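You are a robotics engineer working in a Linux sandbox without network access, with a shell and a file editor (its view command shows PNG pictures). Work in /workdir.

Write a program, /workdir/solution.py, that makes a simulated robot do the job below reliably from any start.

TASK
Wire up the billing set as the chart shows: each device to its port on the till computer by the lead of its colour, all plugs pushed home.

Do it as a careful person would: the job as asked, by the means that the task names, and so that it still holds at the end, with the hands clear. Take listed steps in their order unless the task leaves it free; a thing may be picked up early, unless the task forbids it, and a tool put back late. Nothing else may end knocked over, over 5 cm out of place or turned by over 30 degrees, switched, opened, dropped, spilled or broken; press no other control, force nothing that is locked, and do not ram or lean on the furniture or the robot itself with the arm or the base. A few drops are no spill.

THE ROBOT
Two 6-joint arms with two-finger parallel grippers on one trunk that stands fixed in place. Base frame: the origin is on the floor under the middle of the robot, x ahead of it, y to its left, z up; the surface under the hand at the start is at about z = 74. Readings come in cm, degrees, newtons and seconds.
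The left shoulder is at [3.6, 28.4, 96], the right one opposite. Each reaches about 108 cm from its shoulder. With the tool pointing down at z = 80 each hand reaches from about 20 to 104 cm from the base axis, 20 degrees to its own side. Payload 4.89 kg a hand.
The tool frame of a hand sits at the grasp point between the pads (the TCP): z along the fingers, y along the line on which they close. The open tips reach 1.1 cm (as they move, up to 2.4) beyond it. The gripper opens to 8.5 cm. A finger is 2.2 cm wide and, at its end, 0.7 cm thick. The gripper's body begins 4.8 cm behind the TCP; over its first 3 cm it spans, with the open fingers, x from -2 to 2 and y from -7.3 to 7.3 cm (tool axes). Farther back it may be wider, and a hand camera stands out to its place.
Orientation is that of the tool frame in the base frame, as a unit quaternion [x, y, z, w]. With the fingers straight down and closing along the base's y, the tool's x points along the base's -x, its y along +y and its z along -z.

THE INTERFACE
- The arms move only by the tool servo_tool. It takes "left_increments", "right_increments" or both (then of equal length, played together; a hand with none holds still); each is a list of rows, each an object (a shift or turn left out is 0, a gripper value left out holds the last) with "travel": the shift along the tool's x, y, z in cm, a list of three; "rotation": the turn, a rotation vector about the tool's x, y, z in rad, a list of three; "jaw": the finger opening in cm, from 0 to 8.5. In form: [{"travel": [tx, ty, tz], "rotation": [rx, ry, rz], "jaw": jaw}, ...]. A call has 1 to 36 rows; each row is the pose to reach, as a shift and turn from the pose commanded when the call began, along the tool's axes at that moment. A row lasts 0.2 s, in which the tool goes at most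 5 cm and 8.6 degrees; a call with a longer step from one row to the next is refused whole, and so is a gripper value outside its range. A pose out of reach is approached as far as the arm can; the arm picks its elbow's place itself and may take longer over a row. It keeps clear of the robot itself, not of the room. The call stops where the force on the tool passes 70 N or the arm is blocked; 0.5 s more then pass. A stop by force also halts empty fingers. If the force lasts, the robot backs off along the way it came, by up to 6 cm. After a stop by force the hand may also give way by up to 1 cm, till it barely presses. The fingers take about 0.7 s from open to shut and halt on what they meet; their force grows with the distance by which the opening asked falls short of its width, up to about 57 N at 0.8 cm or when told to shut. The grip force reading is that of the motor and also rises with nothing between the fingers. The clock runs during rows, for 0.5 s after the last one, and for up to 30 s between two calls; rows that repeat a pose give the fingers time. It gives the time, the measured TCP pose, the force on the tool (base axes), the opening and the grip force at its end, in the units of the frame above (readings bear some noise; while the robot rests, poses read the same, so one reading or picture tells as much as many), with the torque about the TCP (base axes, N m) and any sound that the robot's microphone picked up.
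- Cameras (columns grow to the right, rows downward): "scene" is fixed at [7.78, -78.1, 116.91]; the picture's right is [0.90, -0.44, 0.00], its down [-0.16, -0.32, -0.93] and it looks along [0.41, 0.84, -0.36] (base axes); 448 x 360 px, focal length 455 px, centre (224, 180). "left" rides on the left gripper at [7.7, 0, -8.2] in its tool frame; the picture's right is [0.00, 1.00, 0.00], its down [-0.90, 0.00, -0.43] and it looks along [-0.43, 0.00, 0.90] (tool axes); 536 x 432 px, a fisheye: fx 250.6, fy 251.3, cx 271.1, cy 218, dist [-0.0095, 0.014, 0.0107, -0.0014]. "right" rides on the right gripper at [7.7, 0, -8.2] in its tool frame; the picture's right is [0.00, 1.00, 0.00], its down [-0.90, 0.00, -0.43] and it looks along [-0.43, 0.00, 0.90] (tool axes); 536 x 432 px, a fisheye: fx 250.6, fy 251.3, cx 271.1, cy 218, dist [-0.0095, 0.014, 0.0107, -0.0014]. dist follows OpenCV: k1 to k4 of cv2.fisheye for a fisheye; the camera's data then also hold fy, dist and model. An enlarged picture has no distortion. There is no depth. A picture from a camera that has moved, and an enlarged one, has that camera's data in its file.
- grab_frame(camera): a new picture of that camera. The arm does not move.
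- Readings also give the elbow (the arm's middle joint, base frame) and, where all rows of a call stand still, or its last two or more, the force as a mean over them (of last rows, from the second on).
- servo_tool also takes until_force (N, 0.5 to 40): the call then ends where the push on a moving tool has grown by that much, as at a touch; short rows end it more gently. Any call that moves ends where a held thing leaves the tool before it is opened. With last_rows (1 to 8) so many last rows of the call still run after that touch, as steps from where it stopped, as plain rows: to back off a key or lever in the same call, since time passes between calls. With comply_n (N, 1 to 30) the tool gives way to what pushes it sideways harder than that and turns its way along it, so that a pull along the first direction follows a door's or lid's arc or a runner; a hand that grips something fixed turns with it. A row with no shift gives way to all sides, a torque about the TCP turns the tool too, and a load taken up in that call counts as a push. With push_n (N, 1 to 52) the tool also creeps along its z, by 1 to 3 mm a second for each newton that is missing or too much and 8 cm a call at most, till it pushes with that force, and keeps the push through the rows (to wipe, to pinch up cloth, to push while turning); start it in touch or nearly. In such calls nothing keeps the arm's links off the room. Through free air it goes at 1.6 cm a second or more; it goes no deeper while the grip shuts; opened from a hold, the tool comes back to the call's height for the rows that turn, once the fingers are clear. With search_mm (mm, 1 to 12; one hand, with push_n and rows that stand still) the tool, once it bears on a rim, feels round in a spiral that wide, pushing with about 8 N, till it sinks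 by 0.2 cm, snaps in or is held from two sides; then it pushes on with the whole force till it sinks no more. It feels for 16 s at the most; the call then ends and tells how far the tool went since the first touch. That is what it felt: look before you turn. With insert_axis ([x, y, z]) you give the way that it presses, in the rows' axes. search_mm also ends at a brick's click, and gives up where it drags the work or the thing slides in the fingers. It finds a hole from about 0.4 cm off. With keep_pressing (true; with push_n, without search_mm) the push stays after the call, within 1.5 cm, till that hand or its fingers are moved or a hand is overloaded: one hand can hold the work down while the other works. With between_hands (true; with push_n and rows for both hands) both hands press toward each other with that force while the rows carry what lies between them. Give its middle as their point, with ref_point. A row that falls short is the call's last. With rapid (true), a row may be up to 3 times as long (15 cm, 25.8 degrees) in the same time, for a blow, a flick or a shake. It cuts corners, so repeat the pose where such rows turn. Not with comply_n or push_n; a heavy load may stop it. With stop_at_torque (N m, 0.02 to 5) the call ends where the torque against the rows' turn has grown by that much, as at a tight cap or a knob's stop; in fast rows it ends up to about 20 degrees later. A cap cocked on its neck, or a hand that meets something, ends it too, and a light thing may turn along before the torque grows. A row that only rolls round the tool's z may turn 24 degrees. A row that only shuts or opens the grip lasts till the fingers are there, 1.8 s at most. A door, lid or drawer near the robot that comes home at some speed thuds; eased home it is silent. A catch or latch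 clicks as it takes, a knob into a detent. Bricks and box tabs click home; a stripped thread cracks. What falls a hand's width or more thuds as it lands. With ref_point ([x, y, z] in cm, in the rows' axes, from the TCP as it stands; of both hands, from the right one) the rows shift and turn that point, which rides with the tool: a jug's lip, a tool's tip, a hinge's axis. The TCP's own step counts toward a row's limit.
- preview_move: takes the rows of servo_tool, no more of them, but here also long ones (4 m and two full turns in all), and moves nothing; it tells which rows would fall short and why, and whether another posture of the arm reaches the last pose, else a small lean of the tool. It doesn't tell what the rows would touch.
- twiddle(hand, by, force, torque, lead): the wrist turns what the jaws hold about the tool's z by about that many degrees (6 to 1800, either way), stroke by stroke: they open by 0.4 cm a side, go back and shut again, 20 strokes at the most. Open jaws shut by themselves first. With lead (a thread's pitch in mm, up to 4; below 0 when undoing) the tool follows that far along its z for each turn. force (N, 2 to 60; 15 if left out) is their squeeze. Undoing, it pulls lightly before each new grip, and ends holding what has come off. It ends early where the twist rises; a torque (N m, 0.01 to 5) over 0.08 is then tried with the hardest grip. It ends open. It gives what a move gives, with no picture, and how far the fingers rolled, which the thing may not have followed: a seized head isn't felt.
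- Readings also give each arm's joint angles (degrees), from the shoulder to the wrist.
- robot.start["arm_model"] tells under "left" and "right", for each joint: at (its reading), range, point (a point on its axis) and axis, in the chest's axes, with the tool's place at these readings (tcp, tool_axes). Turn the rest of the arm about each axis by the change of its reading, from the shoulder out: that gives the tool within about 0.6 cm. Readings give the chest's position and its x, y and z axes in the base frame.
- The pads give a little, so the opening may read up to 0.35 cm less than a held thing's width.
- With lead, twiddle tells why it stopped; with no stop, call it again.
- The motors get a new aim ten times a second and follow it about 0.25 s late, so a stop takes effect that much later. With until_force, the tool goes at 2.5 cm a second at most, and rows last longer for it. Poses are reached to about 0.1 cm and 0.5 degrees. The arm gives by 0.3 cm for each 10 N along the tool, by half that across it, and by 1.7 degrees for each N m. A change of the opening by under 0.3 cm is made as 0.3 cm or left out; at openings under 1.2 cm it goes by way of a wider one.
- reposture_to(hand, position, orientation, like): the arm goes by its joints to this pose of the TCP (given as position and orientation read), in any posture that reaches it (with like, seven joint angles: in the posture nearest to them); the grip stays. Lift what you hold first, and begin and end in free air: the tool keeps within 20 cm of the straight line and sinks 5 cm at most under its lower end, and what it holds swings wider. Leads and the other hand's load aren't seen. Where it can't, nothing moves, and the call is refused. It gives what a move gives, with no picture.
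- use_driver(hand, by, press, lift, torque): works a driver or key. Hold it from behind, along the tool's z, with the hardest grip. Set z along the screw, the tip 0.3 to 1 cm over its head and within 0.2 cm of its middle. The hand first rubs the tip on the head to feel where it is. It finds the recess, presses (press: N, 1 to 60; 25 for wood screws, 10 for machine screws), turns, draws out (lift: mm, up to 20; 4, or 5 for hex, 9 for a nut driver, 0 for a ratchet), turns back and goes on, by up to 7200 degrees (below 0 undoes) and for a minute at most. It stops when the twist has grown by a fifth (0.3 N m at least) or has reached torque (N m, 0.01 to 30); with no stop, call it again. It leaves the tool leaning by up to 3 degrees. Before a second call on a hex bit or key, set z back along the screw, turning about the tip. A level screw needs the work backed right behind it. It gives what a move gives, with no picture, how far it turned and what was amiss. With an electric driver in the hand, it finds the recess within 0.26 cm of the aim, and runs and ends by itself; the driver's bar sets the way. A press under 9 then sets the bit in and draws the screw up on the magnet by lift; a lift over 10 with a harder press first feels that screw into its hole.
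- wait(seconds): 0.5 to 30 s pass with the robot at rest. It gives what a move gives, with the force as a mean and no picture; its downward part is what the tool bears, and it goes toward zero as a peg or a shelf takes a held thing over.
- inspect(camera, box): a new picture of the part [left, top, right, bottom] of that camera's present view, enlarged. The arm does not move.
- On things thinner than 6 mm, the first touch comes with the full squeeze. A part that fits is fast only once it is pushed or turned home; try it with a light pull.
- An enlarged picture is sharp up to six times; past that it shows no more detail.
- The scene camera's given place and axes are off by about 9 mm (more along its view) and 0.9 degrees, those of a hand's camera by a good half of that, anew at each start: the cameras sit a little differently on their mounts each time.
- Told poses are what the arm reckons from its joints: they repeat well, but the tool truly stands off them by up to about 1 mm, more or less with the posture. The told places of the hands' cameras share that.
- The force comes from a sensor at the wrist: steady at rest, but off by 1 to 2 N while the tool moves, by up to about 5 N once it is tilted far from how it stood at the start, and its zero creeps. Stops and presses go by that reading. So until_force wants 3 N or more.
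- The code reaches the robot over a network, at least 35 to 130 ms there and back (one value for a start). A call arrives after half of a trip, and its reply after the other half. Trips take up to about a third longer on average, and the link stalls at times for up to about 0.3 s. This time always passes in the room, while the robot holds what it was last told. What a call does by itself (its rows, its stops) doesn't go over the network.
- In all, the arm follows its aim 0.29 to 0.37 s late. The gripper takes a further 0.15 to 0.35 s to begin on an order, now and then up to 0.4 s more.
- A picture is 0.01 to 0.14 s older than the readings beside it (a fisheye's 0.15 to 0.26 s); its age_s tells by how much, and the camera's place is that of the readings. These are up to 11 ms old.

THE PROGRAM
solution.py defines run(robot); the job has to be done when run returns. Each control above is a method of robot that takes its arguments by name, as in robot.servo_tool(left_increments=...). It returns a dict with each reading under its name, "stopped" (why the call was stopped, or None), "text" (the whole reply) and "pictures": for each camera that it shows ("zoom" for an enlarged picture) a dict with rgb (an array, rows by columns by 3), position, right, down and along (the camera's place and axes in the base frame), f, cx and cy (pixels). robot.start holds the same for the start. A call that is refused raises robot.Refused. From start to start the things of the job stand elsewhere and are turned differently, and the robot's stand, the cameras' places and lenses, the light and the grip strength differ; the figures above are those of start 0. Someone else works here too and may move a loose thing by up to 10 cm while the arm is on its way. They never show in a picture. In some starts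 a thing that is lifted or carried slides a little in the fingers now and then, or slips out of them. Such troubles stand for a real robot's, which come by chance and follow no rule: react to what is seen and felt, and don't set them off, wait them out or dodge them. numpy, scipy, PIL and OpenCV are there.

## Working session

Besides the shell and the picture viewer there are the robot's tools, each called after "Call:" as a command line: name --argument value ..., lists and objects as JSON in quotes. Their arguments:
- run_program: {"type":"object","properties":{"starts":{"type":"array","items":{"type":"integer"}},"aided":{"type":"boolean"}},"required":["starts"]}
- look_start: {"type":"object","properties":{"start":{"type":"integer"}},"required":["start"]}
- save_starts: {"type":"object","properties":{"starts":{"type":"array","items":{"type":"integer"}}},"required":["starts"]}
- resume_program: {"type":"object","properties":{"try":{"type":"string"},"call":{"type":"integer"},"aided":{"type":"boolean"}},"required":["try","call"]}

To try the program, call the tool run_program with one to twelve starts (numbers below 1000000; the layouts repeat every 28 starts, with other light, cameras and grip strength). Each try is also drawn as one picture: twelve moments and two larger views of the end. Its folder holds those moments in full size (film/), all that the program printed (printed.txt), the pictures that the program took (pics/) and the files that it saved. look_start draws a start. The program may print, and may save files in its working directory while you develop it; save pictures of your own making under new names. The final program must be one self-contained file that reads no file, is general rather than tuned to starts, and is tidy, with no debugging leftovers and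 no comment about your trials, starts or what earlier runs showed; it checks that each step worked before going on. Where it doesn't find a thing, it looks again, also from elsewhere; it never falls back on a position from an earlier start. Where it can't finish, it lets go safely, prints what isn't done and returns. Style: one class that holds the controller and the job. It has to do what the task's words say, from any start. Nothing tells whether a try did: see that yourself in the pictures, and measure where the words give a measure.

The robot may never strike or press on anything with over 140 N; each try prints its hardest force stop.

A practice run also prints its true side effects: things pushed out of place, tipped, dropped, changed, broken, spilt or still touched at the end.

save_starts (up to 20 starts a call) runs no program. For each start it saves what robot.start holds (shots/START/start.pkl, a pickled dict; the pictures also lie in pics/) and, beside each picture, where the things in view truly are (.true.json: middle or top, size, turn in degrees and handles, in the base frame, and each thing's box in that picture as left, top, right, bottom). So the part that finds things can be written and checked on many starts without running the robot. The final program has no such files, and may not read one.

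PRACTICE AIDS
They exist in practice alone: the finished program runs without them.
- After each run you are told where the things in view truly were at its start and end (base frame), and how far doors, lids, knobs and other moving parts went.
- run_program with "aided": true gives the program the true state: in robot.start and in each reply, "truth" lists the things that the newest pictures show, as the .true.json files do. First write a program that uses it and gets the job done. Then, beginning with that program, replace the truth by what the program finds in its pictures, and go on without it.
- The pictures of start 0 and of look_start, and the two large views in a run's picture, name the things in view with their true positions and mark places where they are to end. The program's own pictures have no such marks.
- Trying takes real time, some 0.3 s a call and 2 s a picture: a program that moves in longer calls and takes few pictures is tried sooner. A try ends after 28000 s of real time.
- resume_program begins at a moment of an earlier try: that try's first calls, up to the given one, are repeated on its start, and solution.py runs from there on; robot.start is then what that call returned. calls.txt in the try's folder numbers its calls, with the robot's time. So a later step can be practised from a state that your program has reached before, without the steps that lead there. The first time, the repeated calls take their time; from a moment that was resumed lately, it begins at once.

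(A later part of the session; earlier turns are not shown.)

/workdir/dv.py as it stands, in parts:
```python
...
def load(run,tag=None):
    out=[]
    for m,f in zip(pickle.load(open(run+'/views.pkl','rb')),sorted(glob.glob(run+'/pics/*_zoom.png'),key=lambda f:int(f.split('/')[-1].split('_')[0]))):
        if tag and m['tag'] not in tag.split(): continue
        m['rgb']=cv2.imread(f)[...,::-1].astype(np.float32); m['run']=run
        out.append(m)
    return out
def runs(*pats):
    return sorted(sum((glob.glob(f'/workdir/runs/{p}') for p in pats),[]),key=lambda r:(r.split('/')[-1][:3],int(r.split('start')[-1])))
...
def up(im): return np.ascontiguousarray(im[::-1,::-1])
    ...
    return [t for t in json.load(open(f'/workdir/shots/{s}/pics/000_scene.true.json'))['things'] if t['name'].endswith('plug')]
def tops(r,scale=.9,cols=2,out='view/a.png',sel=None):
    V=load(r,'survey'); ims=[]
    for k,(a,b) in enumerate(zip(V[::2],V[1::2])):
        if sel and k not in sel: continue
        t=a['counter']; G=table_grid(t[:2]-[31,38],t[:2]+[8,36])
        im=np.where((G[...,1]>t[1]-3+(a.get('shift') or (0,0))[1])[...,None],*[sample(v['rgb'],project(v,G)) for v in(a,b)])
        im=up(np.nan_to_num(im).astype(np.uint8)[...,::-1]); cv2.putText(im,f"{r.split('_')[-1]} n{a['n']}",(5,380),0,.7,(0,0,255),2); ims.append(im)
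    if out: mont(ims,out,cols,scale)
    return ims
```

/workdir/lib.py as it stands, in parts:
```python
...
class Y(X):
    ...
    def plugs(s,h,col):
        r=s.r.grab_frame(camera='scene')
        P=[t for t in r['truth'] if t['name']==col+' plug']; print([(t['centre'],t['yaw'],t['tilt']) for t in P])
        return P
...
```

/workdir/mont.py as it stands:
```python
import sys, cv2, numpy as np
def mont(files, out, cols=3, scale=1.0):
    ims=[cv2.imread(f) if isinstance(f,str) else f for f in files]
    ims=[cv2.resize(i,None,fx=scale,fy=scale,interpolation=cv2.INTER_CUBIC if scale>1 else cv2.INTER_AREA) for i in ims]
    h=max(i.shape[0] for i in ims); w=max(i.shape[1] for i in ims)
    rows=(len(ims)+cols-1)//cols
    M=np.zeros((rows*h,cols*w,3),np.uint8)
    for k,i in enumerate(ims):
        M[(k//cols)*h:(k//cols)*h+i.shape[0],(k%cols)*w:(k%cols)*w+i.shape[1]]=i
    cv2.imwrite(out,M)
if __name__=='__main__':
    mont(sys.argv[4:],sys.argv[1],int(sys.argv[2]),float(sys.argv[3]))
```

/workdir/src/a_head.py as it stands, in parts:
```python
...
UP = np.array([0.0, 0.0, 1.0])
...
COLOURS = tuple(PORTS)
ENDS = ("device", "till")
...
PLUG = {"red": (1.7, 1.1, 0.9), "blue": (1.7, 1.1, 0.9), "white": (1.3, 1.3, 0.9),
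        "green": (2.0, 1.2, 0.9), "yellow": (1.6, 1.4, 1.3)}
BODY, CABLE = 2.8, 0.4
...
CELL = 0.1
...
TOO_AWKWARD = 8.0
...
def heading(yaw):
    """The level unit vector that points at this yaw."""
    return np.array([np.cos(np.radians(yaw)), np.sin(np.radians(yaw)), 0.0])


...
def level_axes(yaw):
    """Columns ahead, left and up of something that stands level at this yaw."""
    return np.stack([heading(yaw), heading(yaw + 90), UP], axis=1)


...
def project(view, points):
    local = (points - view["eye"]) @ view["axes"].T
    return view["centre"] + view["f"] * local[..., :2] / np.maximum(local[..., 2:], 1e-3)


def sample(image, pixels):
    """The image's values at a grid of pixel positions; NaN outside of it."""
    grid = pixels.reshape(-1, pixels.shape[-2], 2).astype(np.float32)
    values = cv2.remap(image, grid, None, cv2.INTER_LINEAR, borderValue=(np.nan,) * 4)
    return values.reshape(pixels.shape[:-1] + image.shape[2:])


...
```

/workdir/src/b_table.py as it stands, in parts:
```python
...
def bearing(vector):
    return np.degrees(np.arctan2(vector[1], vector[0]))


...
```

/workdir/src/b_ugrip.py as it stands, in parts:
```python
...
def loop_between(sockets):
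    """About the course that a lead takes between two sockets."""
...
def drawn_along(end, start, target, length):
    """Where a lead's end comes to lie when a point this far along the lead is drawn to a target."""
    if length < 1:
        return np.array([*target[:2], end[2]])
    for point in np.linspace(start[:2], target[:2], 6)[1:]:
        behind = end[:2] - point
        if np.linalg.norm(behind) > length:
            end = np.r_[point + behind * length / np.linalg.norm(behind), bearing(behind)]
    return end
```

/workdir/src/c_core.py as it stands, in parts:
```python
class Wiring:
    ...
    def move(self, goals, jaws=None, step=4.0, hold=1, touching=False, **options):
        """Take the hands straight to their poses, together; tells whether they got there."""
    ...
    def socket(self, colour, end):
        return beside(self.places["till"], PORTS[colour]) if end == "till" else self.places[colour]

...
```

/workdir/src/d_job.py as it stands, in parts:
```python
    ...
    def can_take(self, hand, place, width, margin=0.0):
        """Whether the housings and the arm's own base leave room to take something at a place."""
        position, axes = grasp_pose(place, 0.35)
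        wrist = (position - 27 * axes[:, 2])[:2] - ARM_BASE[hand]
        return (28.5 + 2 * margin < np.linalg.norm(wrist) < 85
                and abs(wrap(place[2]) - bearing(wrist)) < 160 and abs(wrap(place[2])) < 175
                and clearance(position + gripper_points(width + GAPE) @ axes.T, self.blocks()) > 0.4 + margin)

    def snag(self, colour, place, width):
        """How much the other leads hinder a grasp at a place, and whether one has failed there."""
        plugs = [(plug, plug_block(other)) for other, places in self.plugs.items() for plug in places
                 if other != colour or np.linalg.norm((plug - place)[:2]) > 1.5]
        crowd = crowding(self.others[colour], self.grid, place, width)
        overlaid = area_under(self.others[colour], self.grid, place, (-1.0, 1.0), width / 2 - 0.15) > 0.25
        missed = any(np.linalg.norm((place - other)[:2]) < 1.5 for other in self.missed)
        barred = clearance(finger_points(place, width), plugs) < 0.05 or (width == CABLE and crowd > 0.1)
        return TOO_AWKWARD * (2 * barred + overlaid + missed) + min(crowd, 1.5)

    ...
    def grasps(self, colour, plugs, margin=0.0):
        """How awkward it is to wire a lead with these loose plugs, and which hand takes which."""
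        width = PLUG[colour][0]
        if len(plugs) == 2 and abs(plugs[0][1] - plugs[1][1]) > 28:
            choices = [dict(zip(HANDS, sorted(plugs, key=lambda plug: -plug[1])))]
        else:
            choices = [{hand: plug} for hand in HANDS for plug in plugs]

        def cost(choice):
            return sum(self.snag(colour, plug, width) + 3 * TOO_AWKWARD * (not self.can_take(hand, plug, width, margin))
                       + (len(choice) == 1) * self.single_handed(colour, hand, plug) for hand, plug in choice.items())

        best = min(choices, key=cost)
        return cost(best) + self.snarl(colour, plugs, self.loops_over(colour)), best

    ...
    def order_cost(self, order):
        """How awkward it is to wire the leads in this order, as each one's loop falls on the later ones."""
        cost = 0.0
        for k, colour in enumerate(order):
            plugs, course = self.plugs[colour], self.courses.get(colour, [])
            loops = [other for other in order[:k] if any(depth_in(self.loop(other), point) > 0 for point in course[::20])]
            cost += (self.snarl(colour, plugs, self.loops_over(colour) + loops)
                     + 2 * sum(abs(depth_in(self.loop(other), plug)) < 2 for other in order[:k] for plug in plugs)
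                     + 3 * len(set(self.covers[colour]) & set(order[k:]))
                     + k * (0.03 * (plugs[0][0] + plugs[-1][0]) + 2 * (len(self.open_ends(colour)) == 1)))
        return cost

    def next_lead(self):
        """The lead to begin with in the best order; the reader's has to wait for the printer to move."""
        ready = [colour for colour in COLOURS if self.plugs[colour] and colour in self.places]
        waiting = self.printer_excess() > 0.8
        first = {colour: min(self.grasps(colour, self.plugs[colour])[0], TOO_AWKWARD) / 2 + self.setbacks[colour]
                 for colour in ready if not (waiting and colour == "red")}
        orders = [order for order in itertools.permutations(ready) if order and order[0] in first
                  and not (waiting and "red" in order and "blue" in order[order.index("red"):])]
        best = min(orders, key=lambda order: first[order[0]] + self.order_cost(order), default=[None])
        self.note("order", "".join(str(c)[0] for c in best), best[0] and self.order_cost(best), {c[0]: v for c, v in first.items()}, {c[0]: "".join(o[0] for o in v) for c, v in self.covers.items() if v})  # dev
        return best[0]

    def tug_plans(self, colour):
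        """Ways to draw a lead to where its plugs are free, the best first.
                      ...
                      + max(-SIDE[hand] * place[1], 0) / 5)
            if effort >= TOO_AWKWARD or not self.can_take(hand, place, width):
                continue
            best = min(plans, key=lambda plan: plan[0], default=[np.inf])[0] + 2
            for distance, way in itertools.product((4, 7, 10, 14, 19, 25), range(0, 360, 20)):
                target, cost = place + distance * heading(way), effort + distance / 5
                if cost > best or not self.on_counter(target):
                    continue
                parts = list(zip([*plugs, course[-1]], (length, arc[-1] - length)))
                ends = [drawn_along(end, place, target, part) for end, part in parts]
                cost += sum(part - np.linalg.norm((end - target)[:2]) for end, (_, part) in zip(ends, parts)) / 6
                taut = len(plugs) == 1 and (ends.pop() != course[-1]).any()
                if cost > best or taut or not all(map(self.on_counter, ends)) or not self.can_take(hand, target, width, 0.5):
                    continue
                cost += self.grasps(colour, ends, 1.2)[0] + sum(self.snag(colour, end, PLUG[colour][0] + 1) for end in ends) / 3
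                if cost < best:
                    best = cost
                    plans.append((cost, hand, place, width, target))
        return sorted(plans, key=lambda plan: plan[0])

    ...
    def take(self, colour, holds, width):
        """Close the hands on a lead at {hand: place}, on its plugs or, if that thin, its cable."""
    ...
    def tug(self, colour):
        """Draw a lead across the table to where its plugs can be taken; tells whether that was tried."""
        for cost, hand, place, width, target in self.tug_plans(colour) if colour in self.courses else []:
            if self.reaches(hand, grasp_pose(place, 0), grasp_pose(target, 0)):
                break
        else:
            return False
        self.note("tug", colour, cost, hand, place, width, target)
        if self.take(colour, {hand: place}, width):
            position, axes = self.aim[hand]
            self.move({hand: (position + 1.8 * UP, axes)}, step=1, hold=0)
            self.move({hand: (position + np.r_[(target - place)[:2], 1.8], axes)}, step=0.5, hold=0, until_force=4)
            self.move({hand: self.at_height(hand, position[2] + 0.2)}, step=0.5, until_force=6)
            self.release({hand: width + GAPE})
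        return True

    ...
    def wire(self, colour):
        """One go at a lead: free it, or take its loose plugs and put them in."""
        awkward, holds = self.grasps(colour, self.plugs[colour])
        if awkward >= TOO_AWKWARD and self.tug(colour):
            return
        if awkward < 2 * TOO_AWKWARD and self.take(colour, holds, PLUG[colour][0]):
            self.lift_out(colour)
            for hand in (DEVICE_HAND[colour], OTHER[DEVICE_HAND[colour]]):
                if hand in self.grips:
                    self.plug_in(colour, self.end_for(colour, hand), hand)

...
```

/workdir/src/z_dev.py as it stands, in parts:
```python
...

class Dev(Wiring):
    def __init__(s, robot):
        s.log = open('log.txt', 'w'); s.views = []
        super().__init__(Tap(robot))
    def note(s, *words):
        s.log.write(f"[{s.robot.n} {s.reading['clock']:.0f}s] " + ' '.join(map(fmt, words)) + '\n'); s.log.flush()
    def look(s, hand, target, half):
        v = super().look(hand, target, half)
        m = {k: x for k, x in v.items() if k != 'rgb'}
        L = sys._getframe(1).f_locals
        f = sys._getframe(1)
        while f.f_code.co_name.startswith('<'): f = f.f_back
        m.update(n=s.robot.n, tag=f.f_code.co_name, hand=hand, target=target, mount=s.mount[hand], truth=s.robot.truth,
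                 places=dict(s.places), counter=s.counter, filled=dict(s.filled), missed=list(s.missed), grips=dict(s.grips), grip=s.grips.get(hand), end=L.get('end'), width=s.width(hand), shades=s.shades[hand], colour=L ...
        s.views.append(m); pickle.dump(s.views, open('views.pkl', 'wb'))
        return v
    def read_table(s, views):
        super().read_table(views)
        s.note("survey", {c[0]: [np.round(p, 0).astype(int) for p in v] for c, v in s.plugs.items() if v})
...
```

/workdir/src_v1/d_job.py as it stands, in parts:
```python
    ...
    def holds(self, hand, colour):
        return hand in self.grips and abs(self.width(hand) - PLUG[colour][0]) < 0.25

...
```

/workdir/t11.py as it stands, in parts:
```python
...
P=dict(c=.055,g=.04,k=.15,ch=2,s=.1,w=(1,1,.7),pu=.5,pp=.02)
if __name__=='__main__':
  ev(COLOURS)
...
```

```bash
cd /workdir && cat > pl.py <<'E'
exec(open('dv.py').read())
exec(''.join(open(f).read() for f in sorted(glob.glob('/workdir/src/[cd]_*.py'))))
exec(open('src/z_dev.py').read().split('def fmt')[1].split('class Dev')[0].join(['def fmt','']))
COL={'red':(0,0,255),'blue':(255,80,0),'white':(255,255,255),'green':(0,200,0),'yellow':(0,255,255)}
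class Off(Wiring):
    def __init__(s,a,b):
        s.places,s.counter=dict(a['places']),a['counter']; f=a['filled']; s.filled=dict(f) if isinstance(f,dict) else dict.fromkeys(f,True)
        s.missed=list(a.get('missed',[])); s.setbacks=collections.Counter(a['setbacks'] if 'missed' in a else {}); s.out=[]; s.V=(a,b); s.read_table([a,b])
    def note(s,*w): s.out.append(' '.join(map(fmt,w)))
    def px(s,p): return tuple(int(x) for x in (np.array(s.grid.shape[1::-1])-1-((np.asarray(p)[:2]-s.grid[0,0,:2])/CELL)[::-1]))
    def top(s):
        G=s.grid; im=np.where((G[...,1]>np.mean([v['eye'][1] for v in s.V]))[...,None],*[sample(v['rgb'],project(v,G)) for v in s.V])
        im=up((255*(np.nan_to_num(im)/255)**.8).astype(np.uint8)[...,::-1]); cv2.putText(im,f"{s.V[0]['run'].split('_')[-1]} n{s.V[0]['n']}",(5,380),0,.7,(0,0,255),2)
        for c,P in s.plugs.items():
            for p in P: cv2.arrowedLine(im,s.px(p),s.px(p+3*heading(p[2])),(0,0,0),1,tipLength=.3)
        return im
    def decide(s,im):
        c=s.next_lead()
        if not c: return
        aw,h=s.grasps(c,s.plugs[c]); s.note('->',c,aw,list(h))
        if aw>=TOO_AWKWARD and c in s.courses:
            t=time.time(); P=s.tug_plans(c); s.note('tug',len(P),P[0] if P else None,time.time()-t)
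            if P: cv2.arrowedLine(im,s.px(P[0][2]),s.px(P[0][4]),(255,0,255),3,tipLength=.15)
        else:
            for p in h.values(): cv2.circle(im,s.px(p),22,(255,0,255),2)
def surveys(r):
    V=load(r,'survey'); return list(zip(V[::2],V[1::2]))
if __name__=='__main__':
    # pl.py PATTERN k1,k2|all [cols scale]
    ims=[]
    for r in runs(*sys.argv[1].split(',')):
        S=surveys(r)
        for k in (range(len(S)) if sys.argv[2]=='all' else [int(x) for x in sys.argv[2].split(',')]):
            if k>=len(S): continue
            o=Off(*S[k]); im=o.top(); o.decide(im); ims.append(im)
            if '-l' in sys.argv:
                for c in COLOURS: cv2.polylines(im,[np.array([o.px(p) for p in loop_between([o.socket(c,e) for e in ENDS])])],False,COL[c],1)
            if '-q' not in sys.argv: print(r.split('_')[-1],k,'; '.join(o.out))
    mont(ims,'view/a.png',int(sys.argv[3]) if len(sys.argv)>3 else 3,float(sys.argv[4]) if len(sys.argv)>4 else .6)
E
time python3 pl.py '016*' 0 | cut -c1-260; python3 pl.py '016_start0,016_start3,016_start4,016_start6,016_start9,016_start11' -1 3 .62 -l -q
```

```text
start0 0 order gbwyr 23.08 {b:0.00 w:0.46 g:0.11 y:0.00} {b:g}; -> green 0.22 (left right)
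start1 0 order gbwyr 22.47 {b:0.00 w:0.00 g:0.00 y:4.00} {}; -> green 0.00 (left right)
start2 0 order wbgyr 27.84 {b:4.00 w:0.46 g:4.00 y:0.00} {}; -> white 0.92 (left right)
start3 0 order bgwyr 26.53 {b:0.02 w:0.00 g:0.00 y:0.00} {b:g}; -> blue 0.05 (left right)
start4 0 order wgbyr 32.67 {b:4.00 w:0.00 g:4.00 y:0.55} {r:y b:g w:g g:y}; -> white 0.00 (left right)
start5 0 order ygwbr 42.88 {b:4.00 w:0.00 g:4.00 y:0.00} {y:w}; -> yellow 0.00 (left right)
start6 0 order gbwyr 24.24 {b:0.48 w:0.41 g:4.00 y:0.00} {b:g w:g}; -> green 24.00 (left right); tug 8 (2.72 right [ 42.35 -22.68 -79.  ] 2.00 [ 35.77 -25.07 -79.  ]) 0.75
start7 0 order gbwry 22.95 {b:0.00 w:0.00 g:0.00 y:4.00} {}; -> green 0.00 (left right)
start8 0 order bgywr 35.02 {b:0.00 w:0.00 g:4.00 y:4.00} {b:y g:b}; -> blue 0.00 (left right)
start9 0 order gbwyr 21.39 {b:4.00 w:0.00 g:0.45 y:0.00} {b:g}; -> green 0.89 (left right)
start10 0 order bgwyr 25.37 {b:0.35 w:0.00 g:4.00 y:0.01} {}; -> blue 0.69 (left right)
start11 0 order gbwyr 37.52 {b:4.00 w:4.00 g:0.56 y:0.03} {r:wy b:g w:bg g:bw}; -> green 1.12 (left right)
real	0m13.138s
user	0m12.788s
sys	0m0.371s
```

View /workdir/view/a.png

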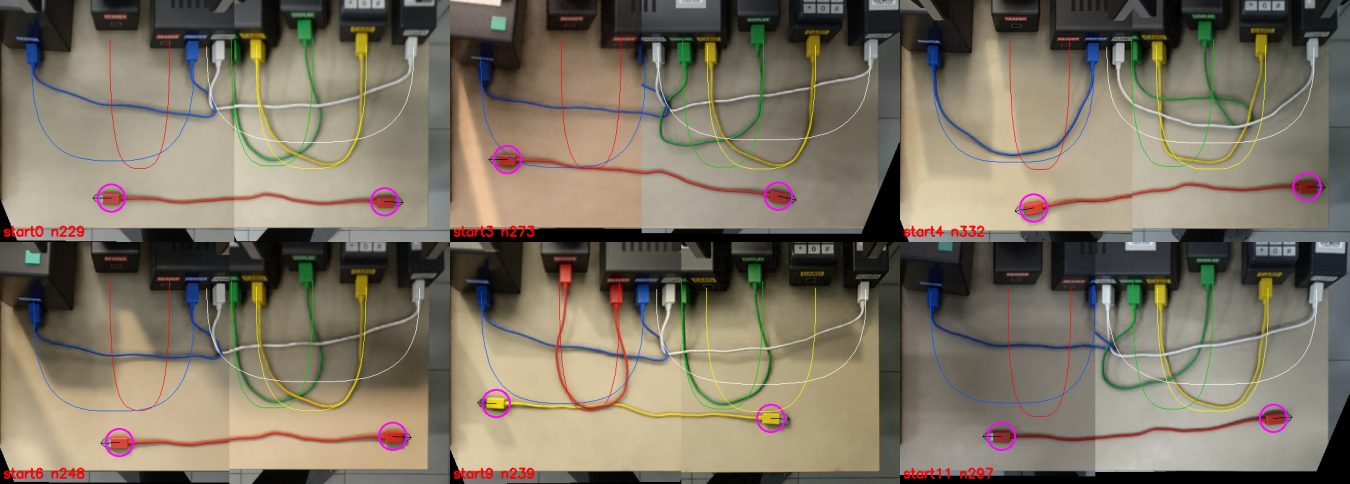

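```bash
cd /workdir && sed -i 's|TOO_AWKWARD) / 2 + self.setbacks\[colour\]|TOO_AWKWARD) / 6 + self.setbacks[colour]|; s|k \* (0.03 \* (plugs\[0\]\[0\] + plugs\[-1\]\[0\]) + 2|k * (0.03 * (plugs[0][0] + plugs[-1][0] - 2 * self.counter[0]) + 2|' src/d_job.py && python3 pl.py '016_start2,016_start4,016_start5,016_start6,016_start8,016_start11,012_start13,012_start15,012_start19,012_start22,012_start24' 0 3 .6 2>&1 | cut -c1-260
```

```text
Traceback (most recent call last):
  File "/workdir/pl.py", line 35, in <module>
    o=Off(*S[k]); im=o.top(); o.decide(im); ims.append(im)
  File "/workdir/pl.py", line 7, in __init__
    s.places,s.counter=dict(a['places']),a['counter']; f=a['filled']; s.filled=dict(f) if isinstance(f,dict) else dict.fromkeys(f,True)
                            ~^^^^^^^^^^
KeyError: 'places'
```

View /workdir/view/a.png

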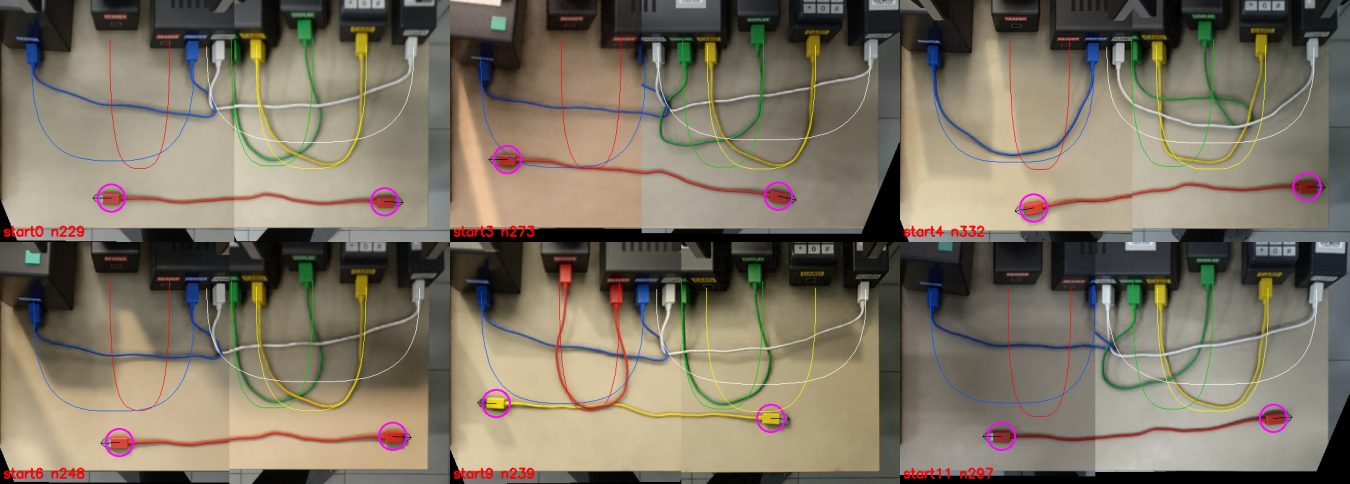

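```bash
cd /workdir && python3 pl.py '016_start2,016_start4,016_start5,016_start6,016_start8,016_start11' 0 3 .6 2>&1 | cut -c1-260
```

```text
start2 0 order wbgyr -6.07 {b:1.33 w:0.15 g:1.33 y:0.00} {}; -> white 0.92 (left right)
start4 0 order gwbyr -4.30 {b:1.33 w:0.00 g:1.33 y:0.18} {r:y b:g w:g g:y}; -> green 48.00 (left right); tug 26 (6.99 left [46.69 10.15 71.57] 0.40 [32.14 22.36 71.57]) 6.08
start5 0 order gwybr 8.01 {b:1.33 w:0.00 g:1.33 y:0.00} {y:w}; -> green 25.12 (left right); tug 9 (4.09 left [43.96  3.08 92.  ] 2.00 [40.46  9.14 92.  ]) 2.44
start6 0 order gbwyr -6.63 {b:0.16 w:0.14 g:1.33 y:0.00} {b:g w:g}; -> green 24.00 (left right); tug 8 (2.72 right [ 42.35 -22.68 -79.  ] 2.00 [ 35.77 -25.07 -79.  ]) 0.77
start8 0 order bgywr 1.16 {b:0.00 w:0.00 g:1.33 y:1.33} {b:y g:b}; -> blue 0.00 (left right)
start11 0 order gbwyr 0.71 {b:1.33 w:1.33 g:0.19 y:0.01} {r:wy b:g w:bg g:bw}; -> green 1.12 (left right)
```

View /workdir/view/a.png

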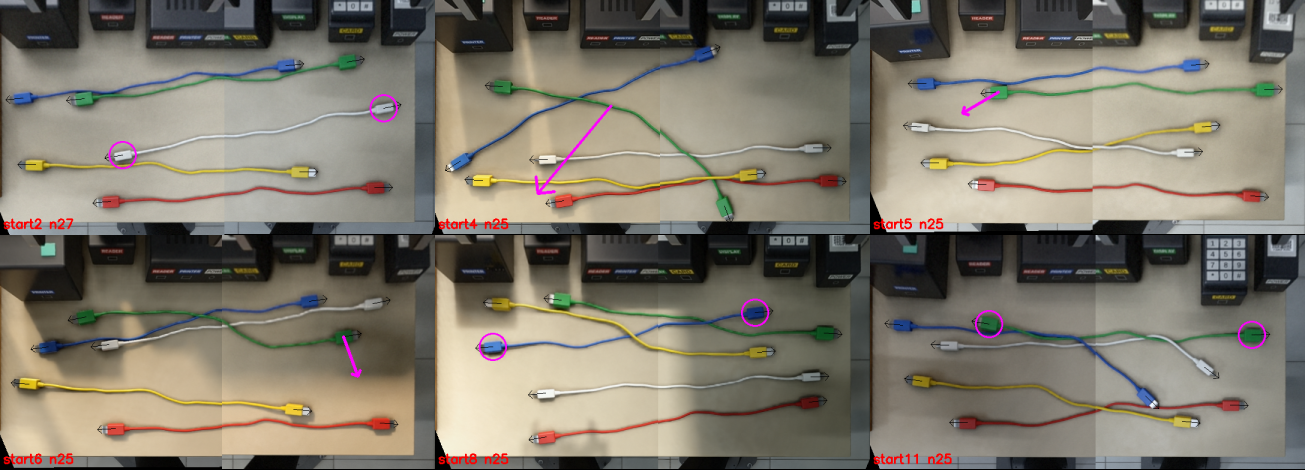

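```bash
cd /workdir && cat > ed.py <<'E'
import re
def sub(path,old,new,count=1):
    path='src/'+path; s=open(path).read(); assert s.count(old)>=1,(path,old); open(path,'w').write(s.replace(old,new) if count==0 else s.replace(old,new,count))
def cut(path,name,new,indent='    '):
    path='src/'+path; s=open(path).read()
    m=re.search(rf'^{indent}def {name}\(.*?(?=^\n*{indent}(def |class |# -----)|\Z)',s,re.S|re.M); assert m,name
    open(path,'w').write(s[:m.start()]+new+s[m.end():])
E
python3 - <<'E'
from ed import *
d='d_job.py'
sub(d,'''            return sum(self.snag(colour, plug, width) + 3 * TOO_AWKWARD * (not self.can_take(hand, plug, width, margin))''','''            return sum(self.snag(colour, plug, width) + 1.5 * TOO_AWKWARD * (not self.can_take(hand, plug, width, margin))''')
sub(d,'return TOO_AWKWARD * (2 * barred + overlaid + missed)','return TOO_AWKWARD * (1.5 * barred + overlaid + missed)')
sub(d,'''                parts = list(zip([*plugs, course[-1]], (length, arc[-1] - length)))
                ends = [drawn_along(end, place, target, part) for end, part in parts]
                cost += sum(part - np.linalg.norm((end - target)[:2]) for end, (_, part) in zip(ends, parts)) / 6
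''','''                if width != CABLE:
                    target[2] = bearing(target - course[0 if length else -1])
                ends = [drawn_along(end, place, target, part)
                        for end, part in zip([*plugs, course[-1]], (length, arc[-1] - length))]
                cost += max(arc[-1] - np.linalg.norm((ends[0] - ends[1])[:2]), 0) * len(plugs) ** 2 / 10
''')
sub('b_ugrip.py','''        return np.array([*target[:2], end[2]])
''','''        return target
''')
sub(d,'''            position, axes = self.aim[hand]
            self.move({hand: (position + 1.8 * UP, axes)}, step=1, hold=0)
            self.move({hand: (position + np.r_[(target - place)[:2], 1.8], axes)}, step=0.5, hold=0, until_force=4)
''','''            position, axes = self.aim[hand]
            self.move({hand: (position + 1.8 * UP, axes)}, step=1, hold=0)
            turned = level_axes(target[2] - place[2]) @ axes
            self.move({hand: (position + np.r_[(target - place)[:2], 1.8], turned)}, step=0.5, hold=0, until_force=5)
''')
sub(d,'''        if awkward < 2 * TOO_AWKWARD and self.take(colour, holds, PLUG[colour][0]):''','''        width = PLUG[colour][0]
        if all(self.can_take(hand, plug, width) for hand, plug in holds.items()) and self.take(colour, holds, width):''')
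E
./mk.sh; python3 pl.py '016_start2,016_start4,016_start5,016_start6,016_start8,016_start11' 0 3 .6 2>&1 | cut -c1-260
```

```text
start2 0 order wbgyr -6.07 {b:1.33 w:0.15 g:1.33 y:0.00} {}; -> white 0.92 (left right)
start4 0 order gwbyr -4.30 {b:1.33 w:0.00 g:1.33 y:0.18} {r:y b:g w:g g:y}; -> green 24.00 (left right); tug 8 (7.43 left [  29.99   -8.68 -158.  ] 2.00 [  31.73  -18.53 -111.26]) 3.76
start5 0 order gwybr 8.01 {b:1.33 w:0.00 g:1.33 y:0.00} {y:w}; -> green 13.12 (left right); tug 5 (4.09 left [43.96  3.08 92.  ] 2.00 [40.46  9.14 94.54]) 1.21
start6 0 order gbwyr -6.63 {b:0.16 w:0.14 g:1.33 y:0.00} {b:g w:g}; -> green 12.00 (left right); tug 8 (2.72 right [ 42.35 -22.68 -79.  ] 2.00 [  35.77  -25.07 -102.31]) 0.41
start8 0 order bgywr 1.16 {b:0.00 w:0.00 g:1.33 y:1.33} {b:y g:b}; -> blue 0.00 (left right)
start11 0 order gbwyr 0.71 {b:1.33 w:1.33 g:0.19 y:0.01} {r:wy b:g w:bg g:bw}; -> green 1.12 (left right)
```

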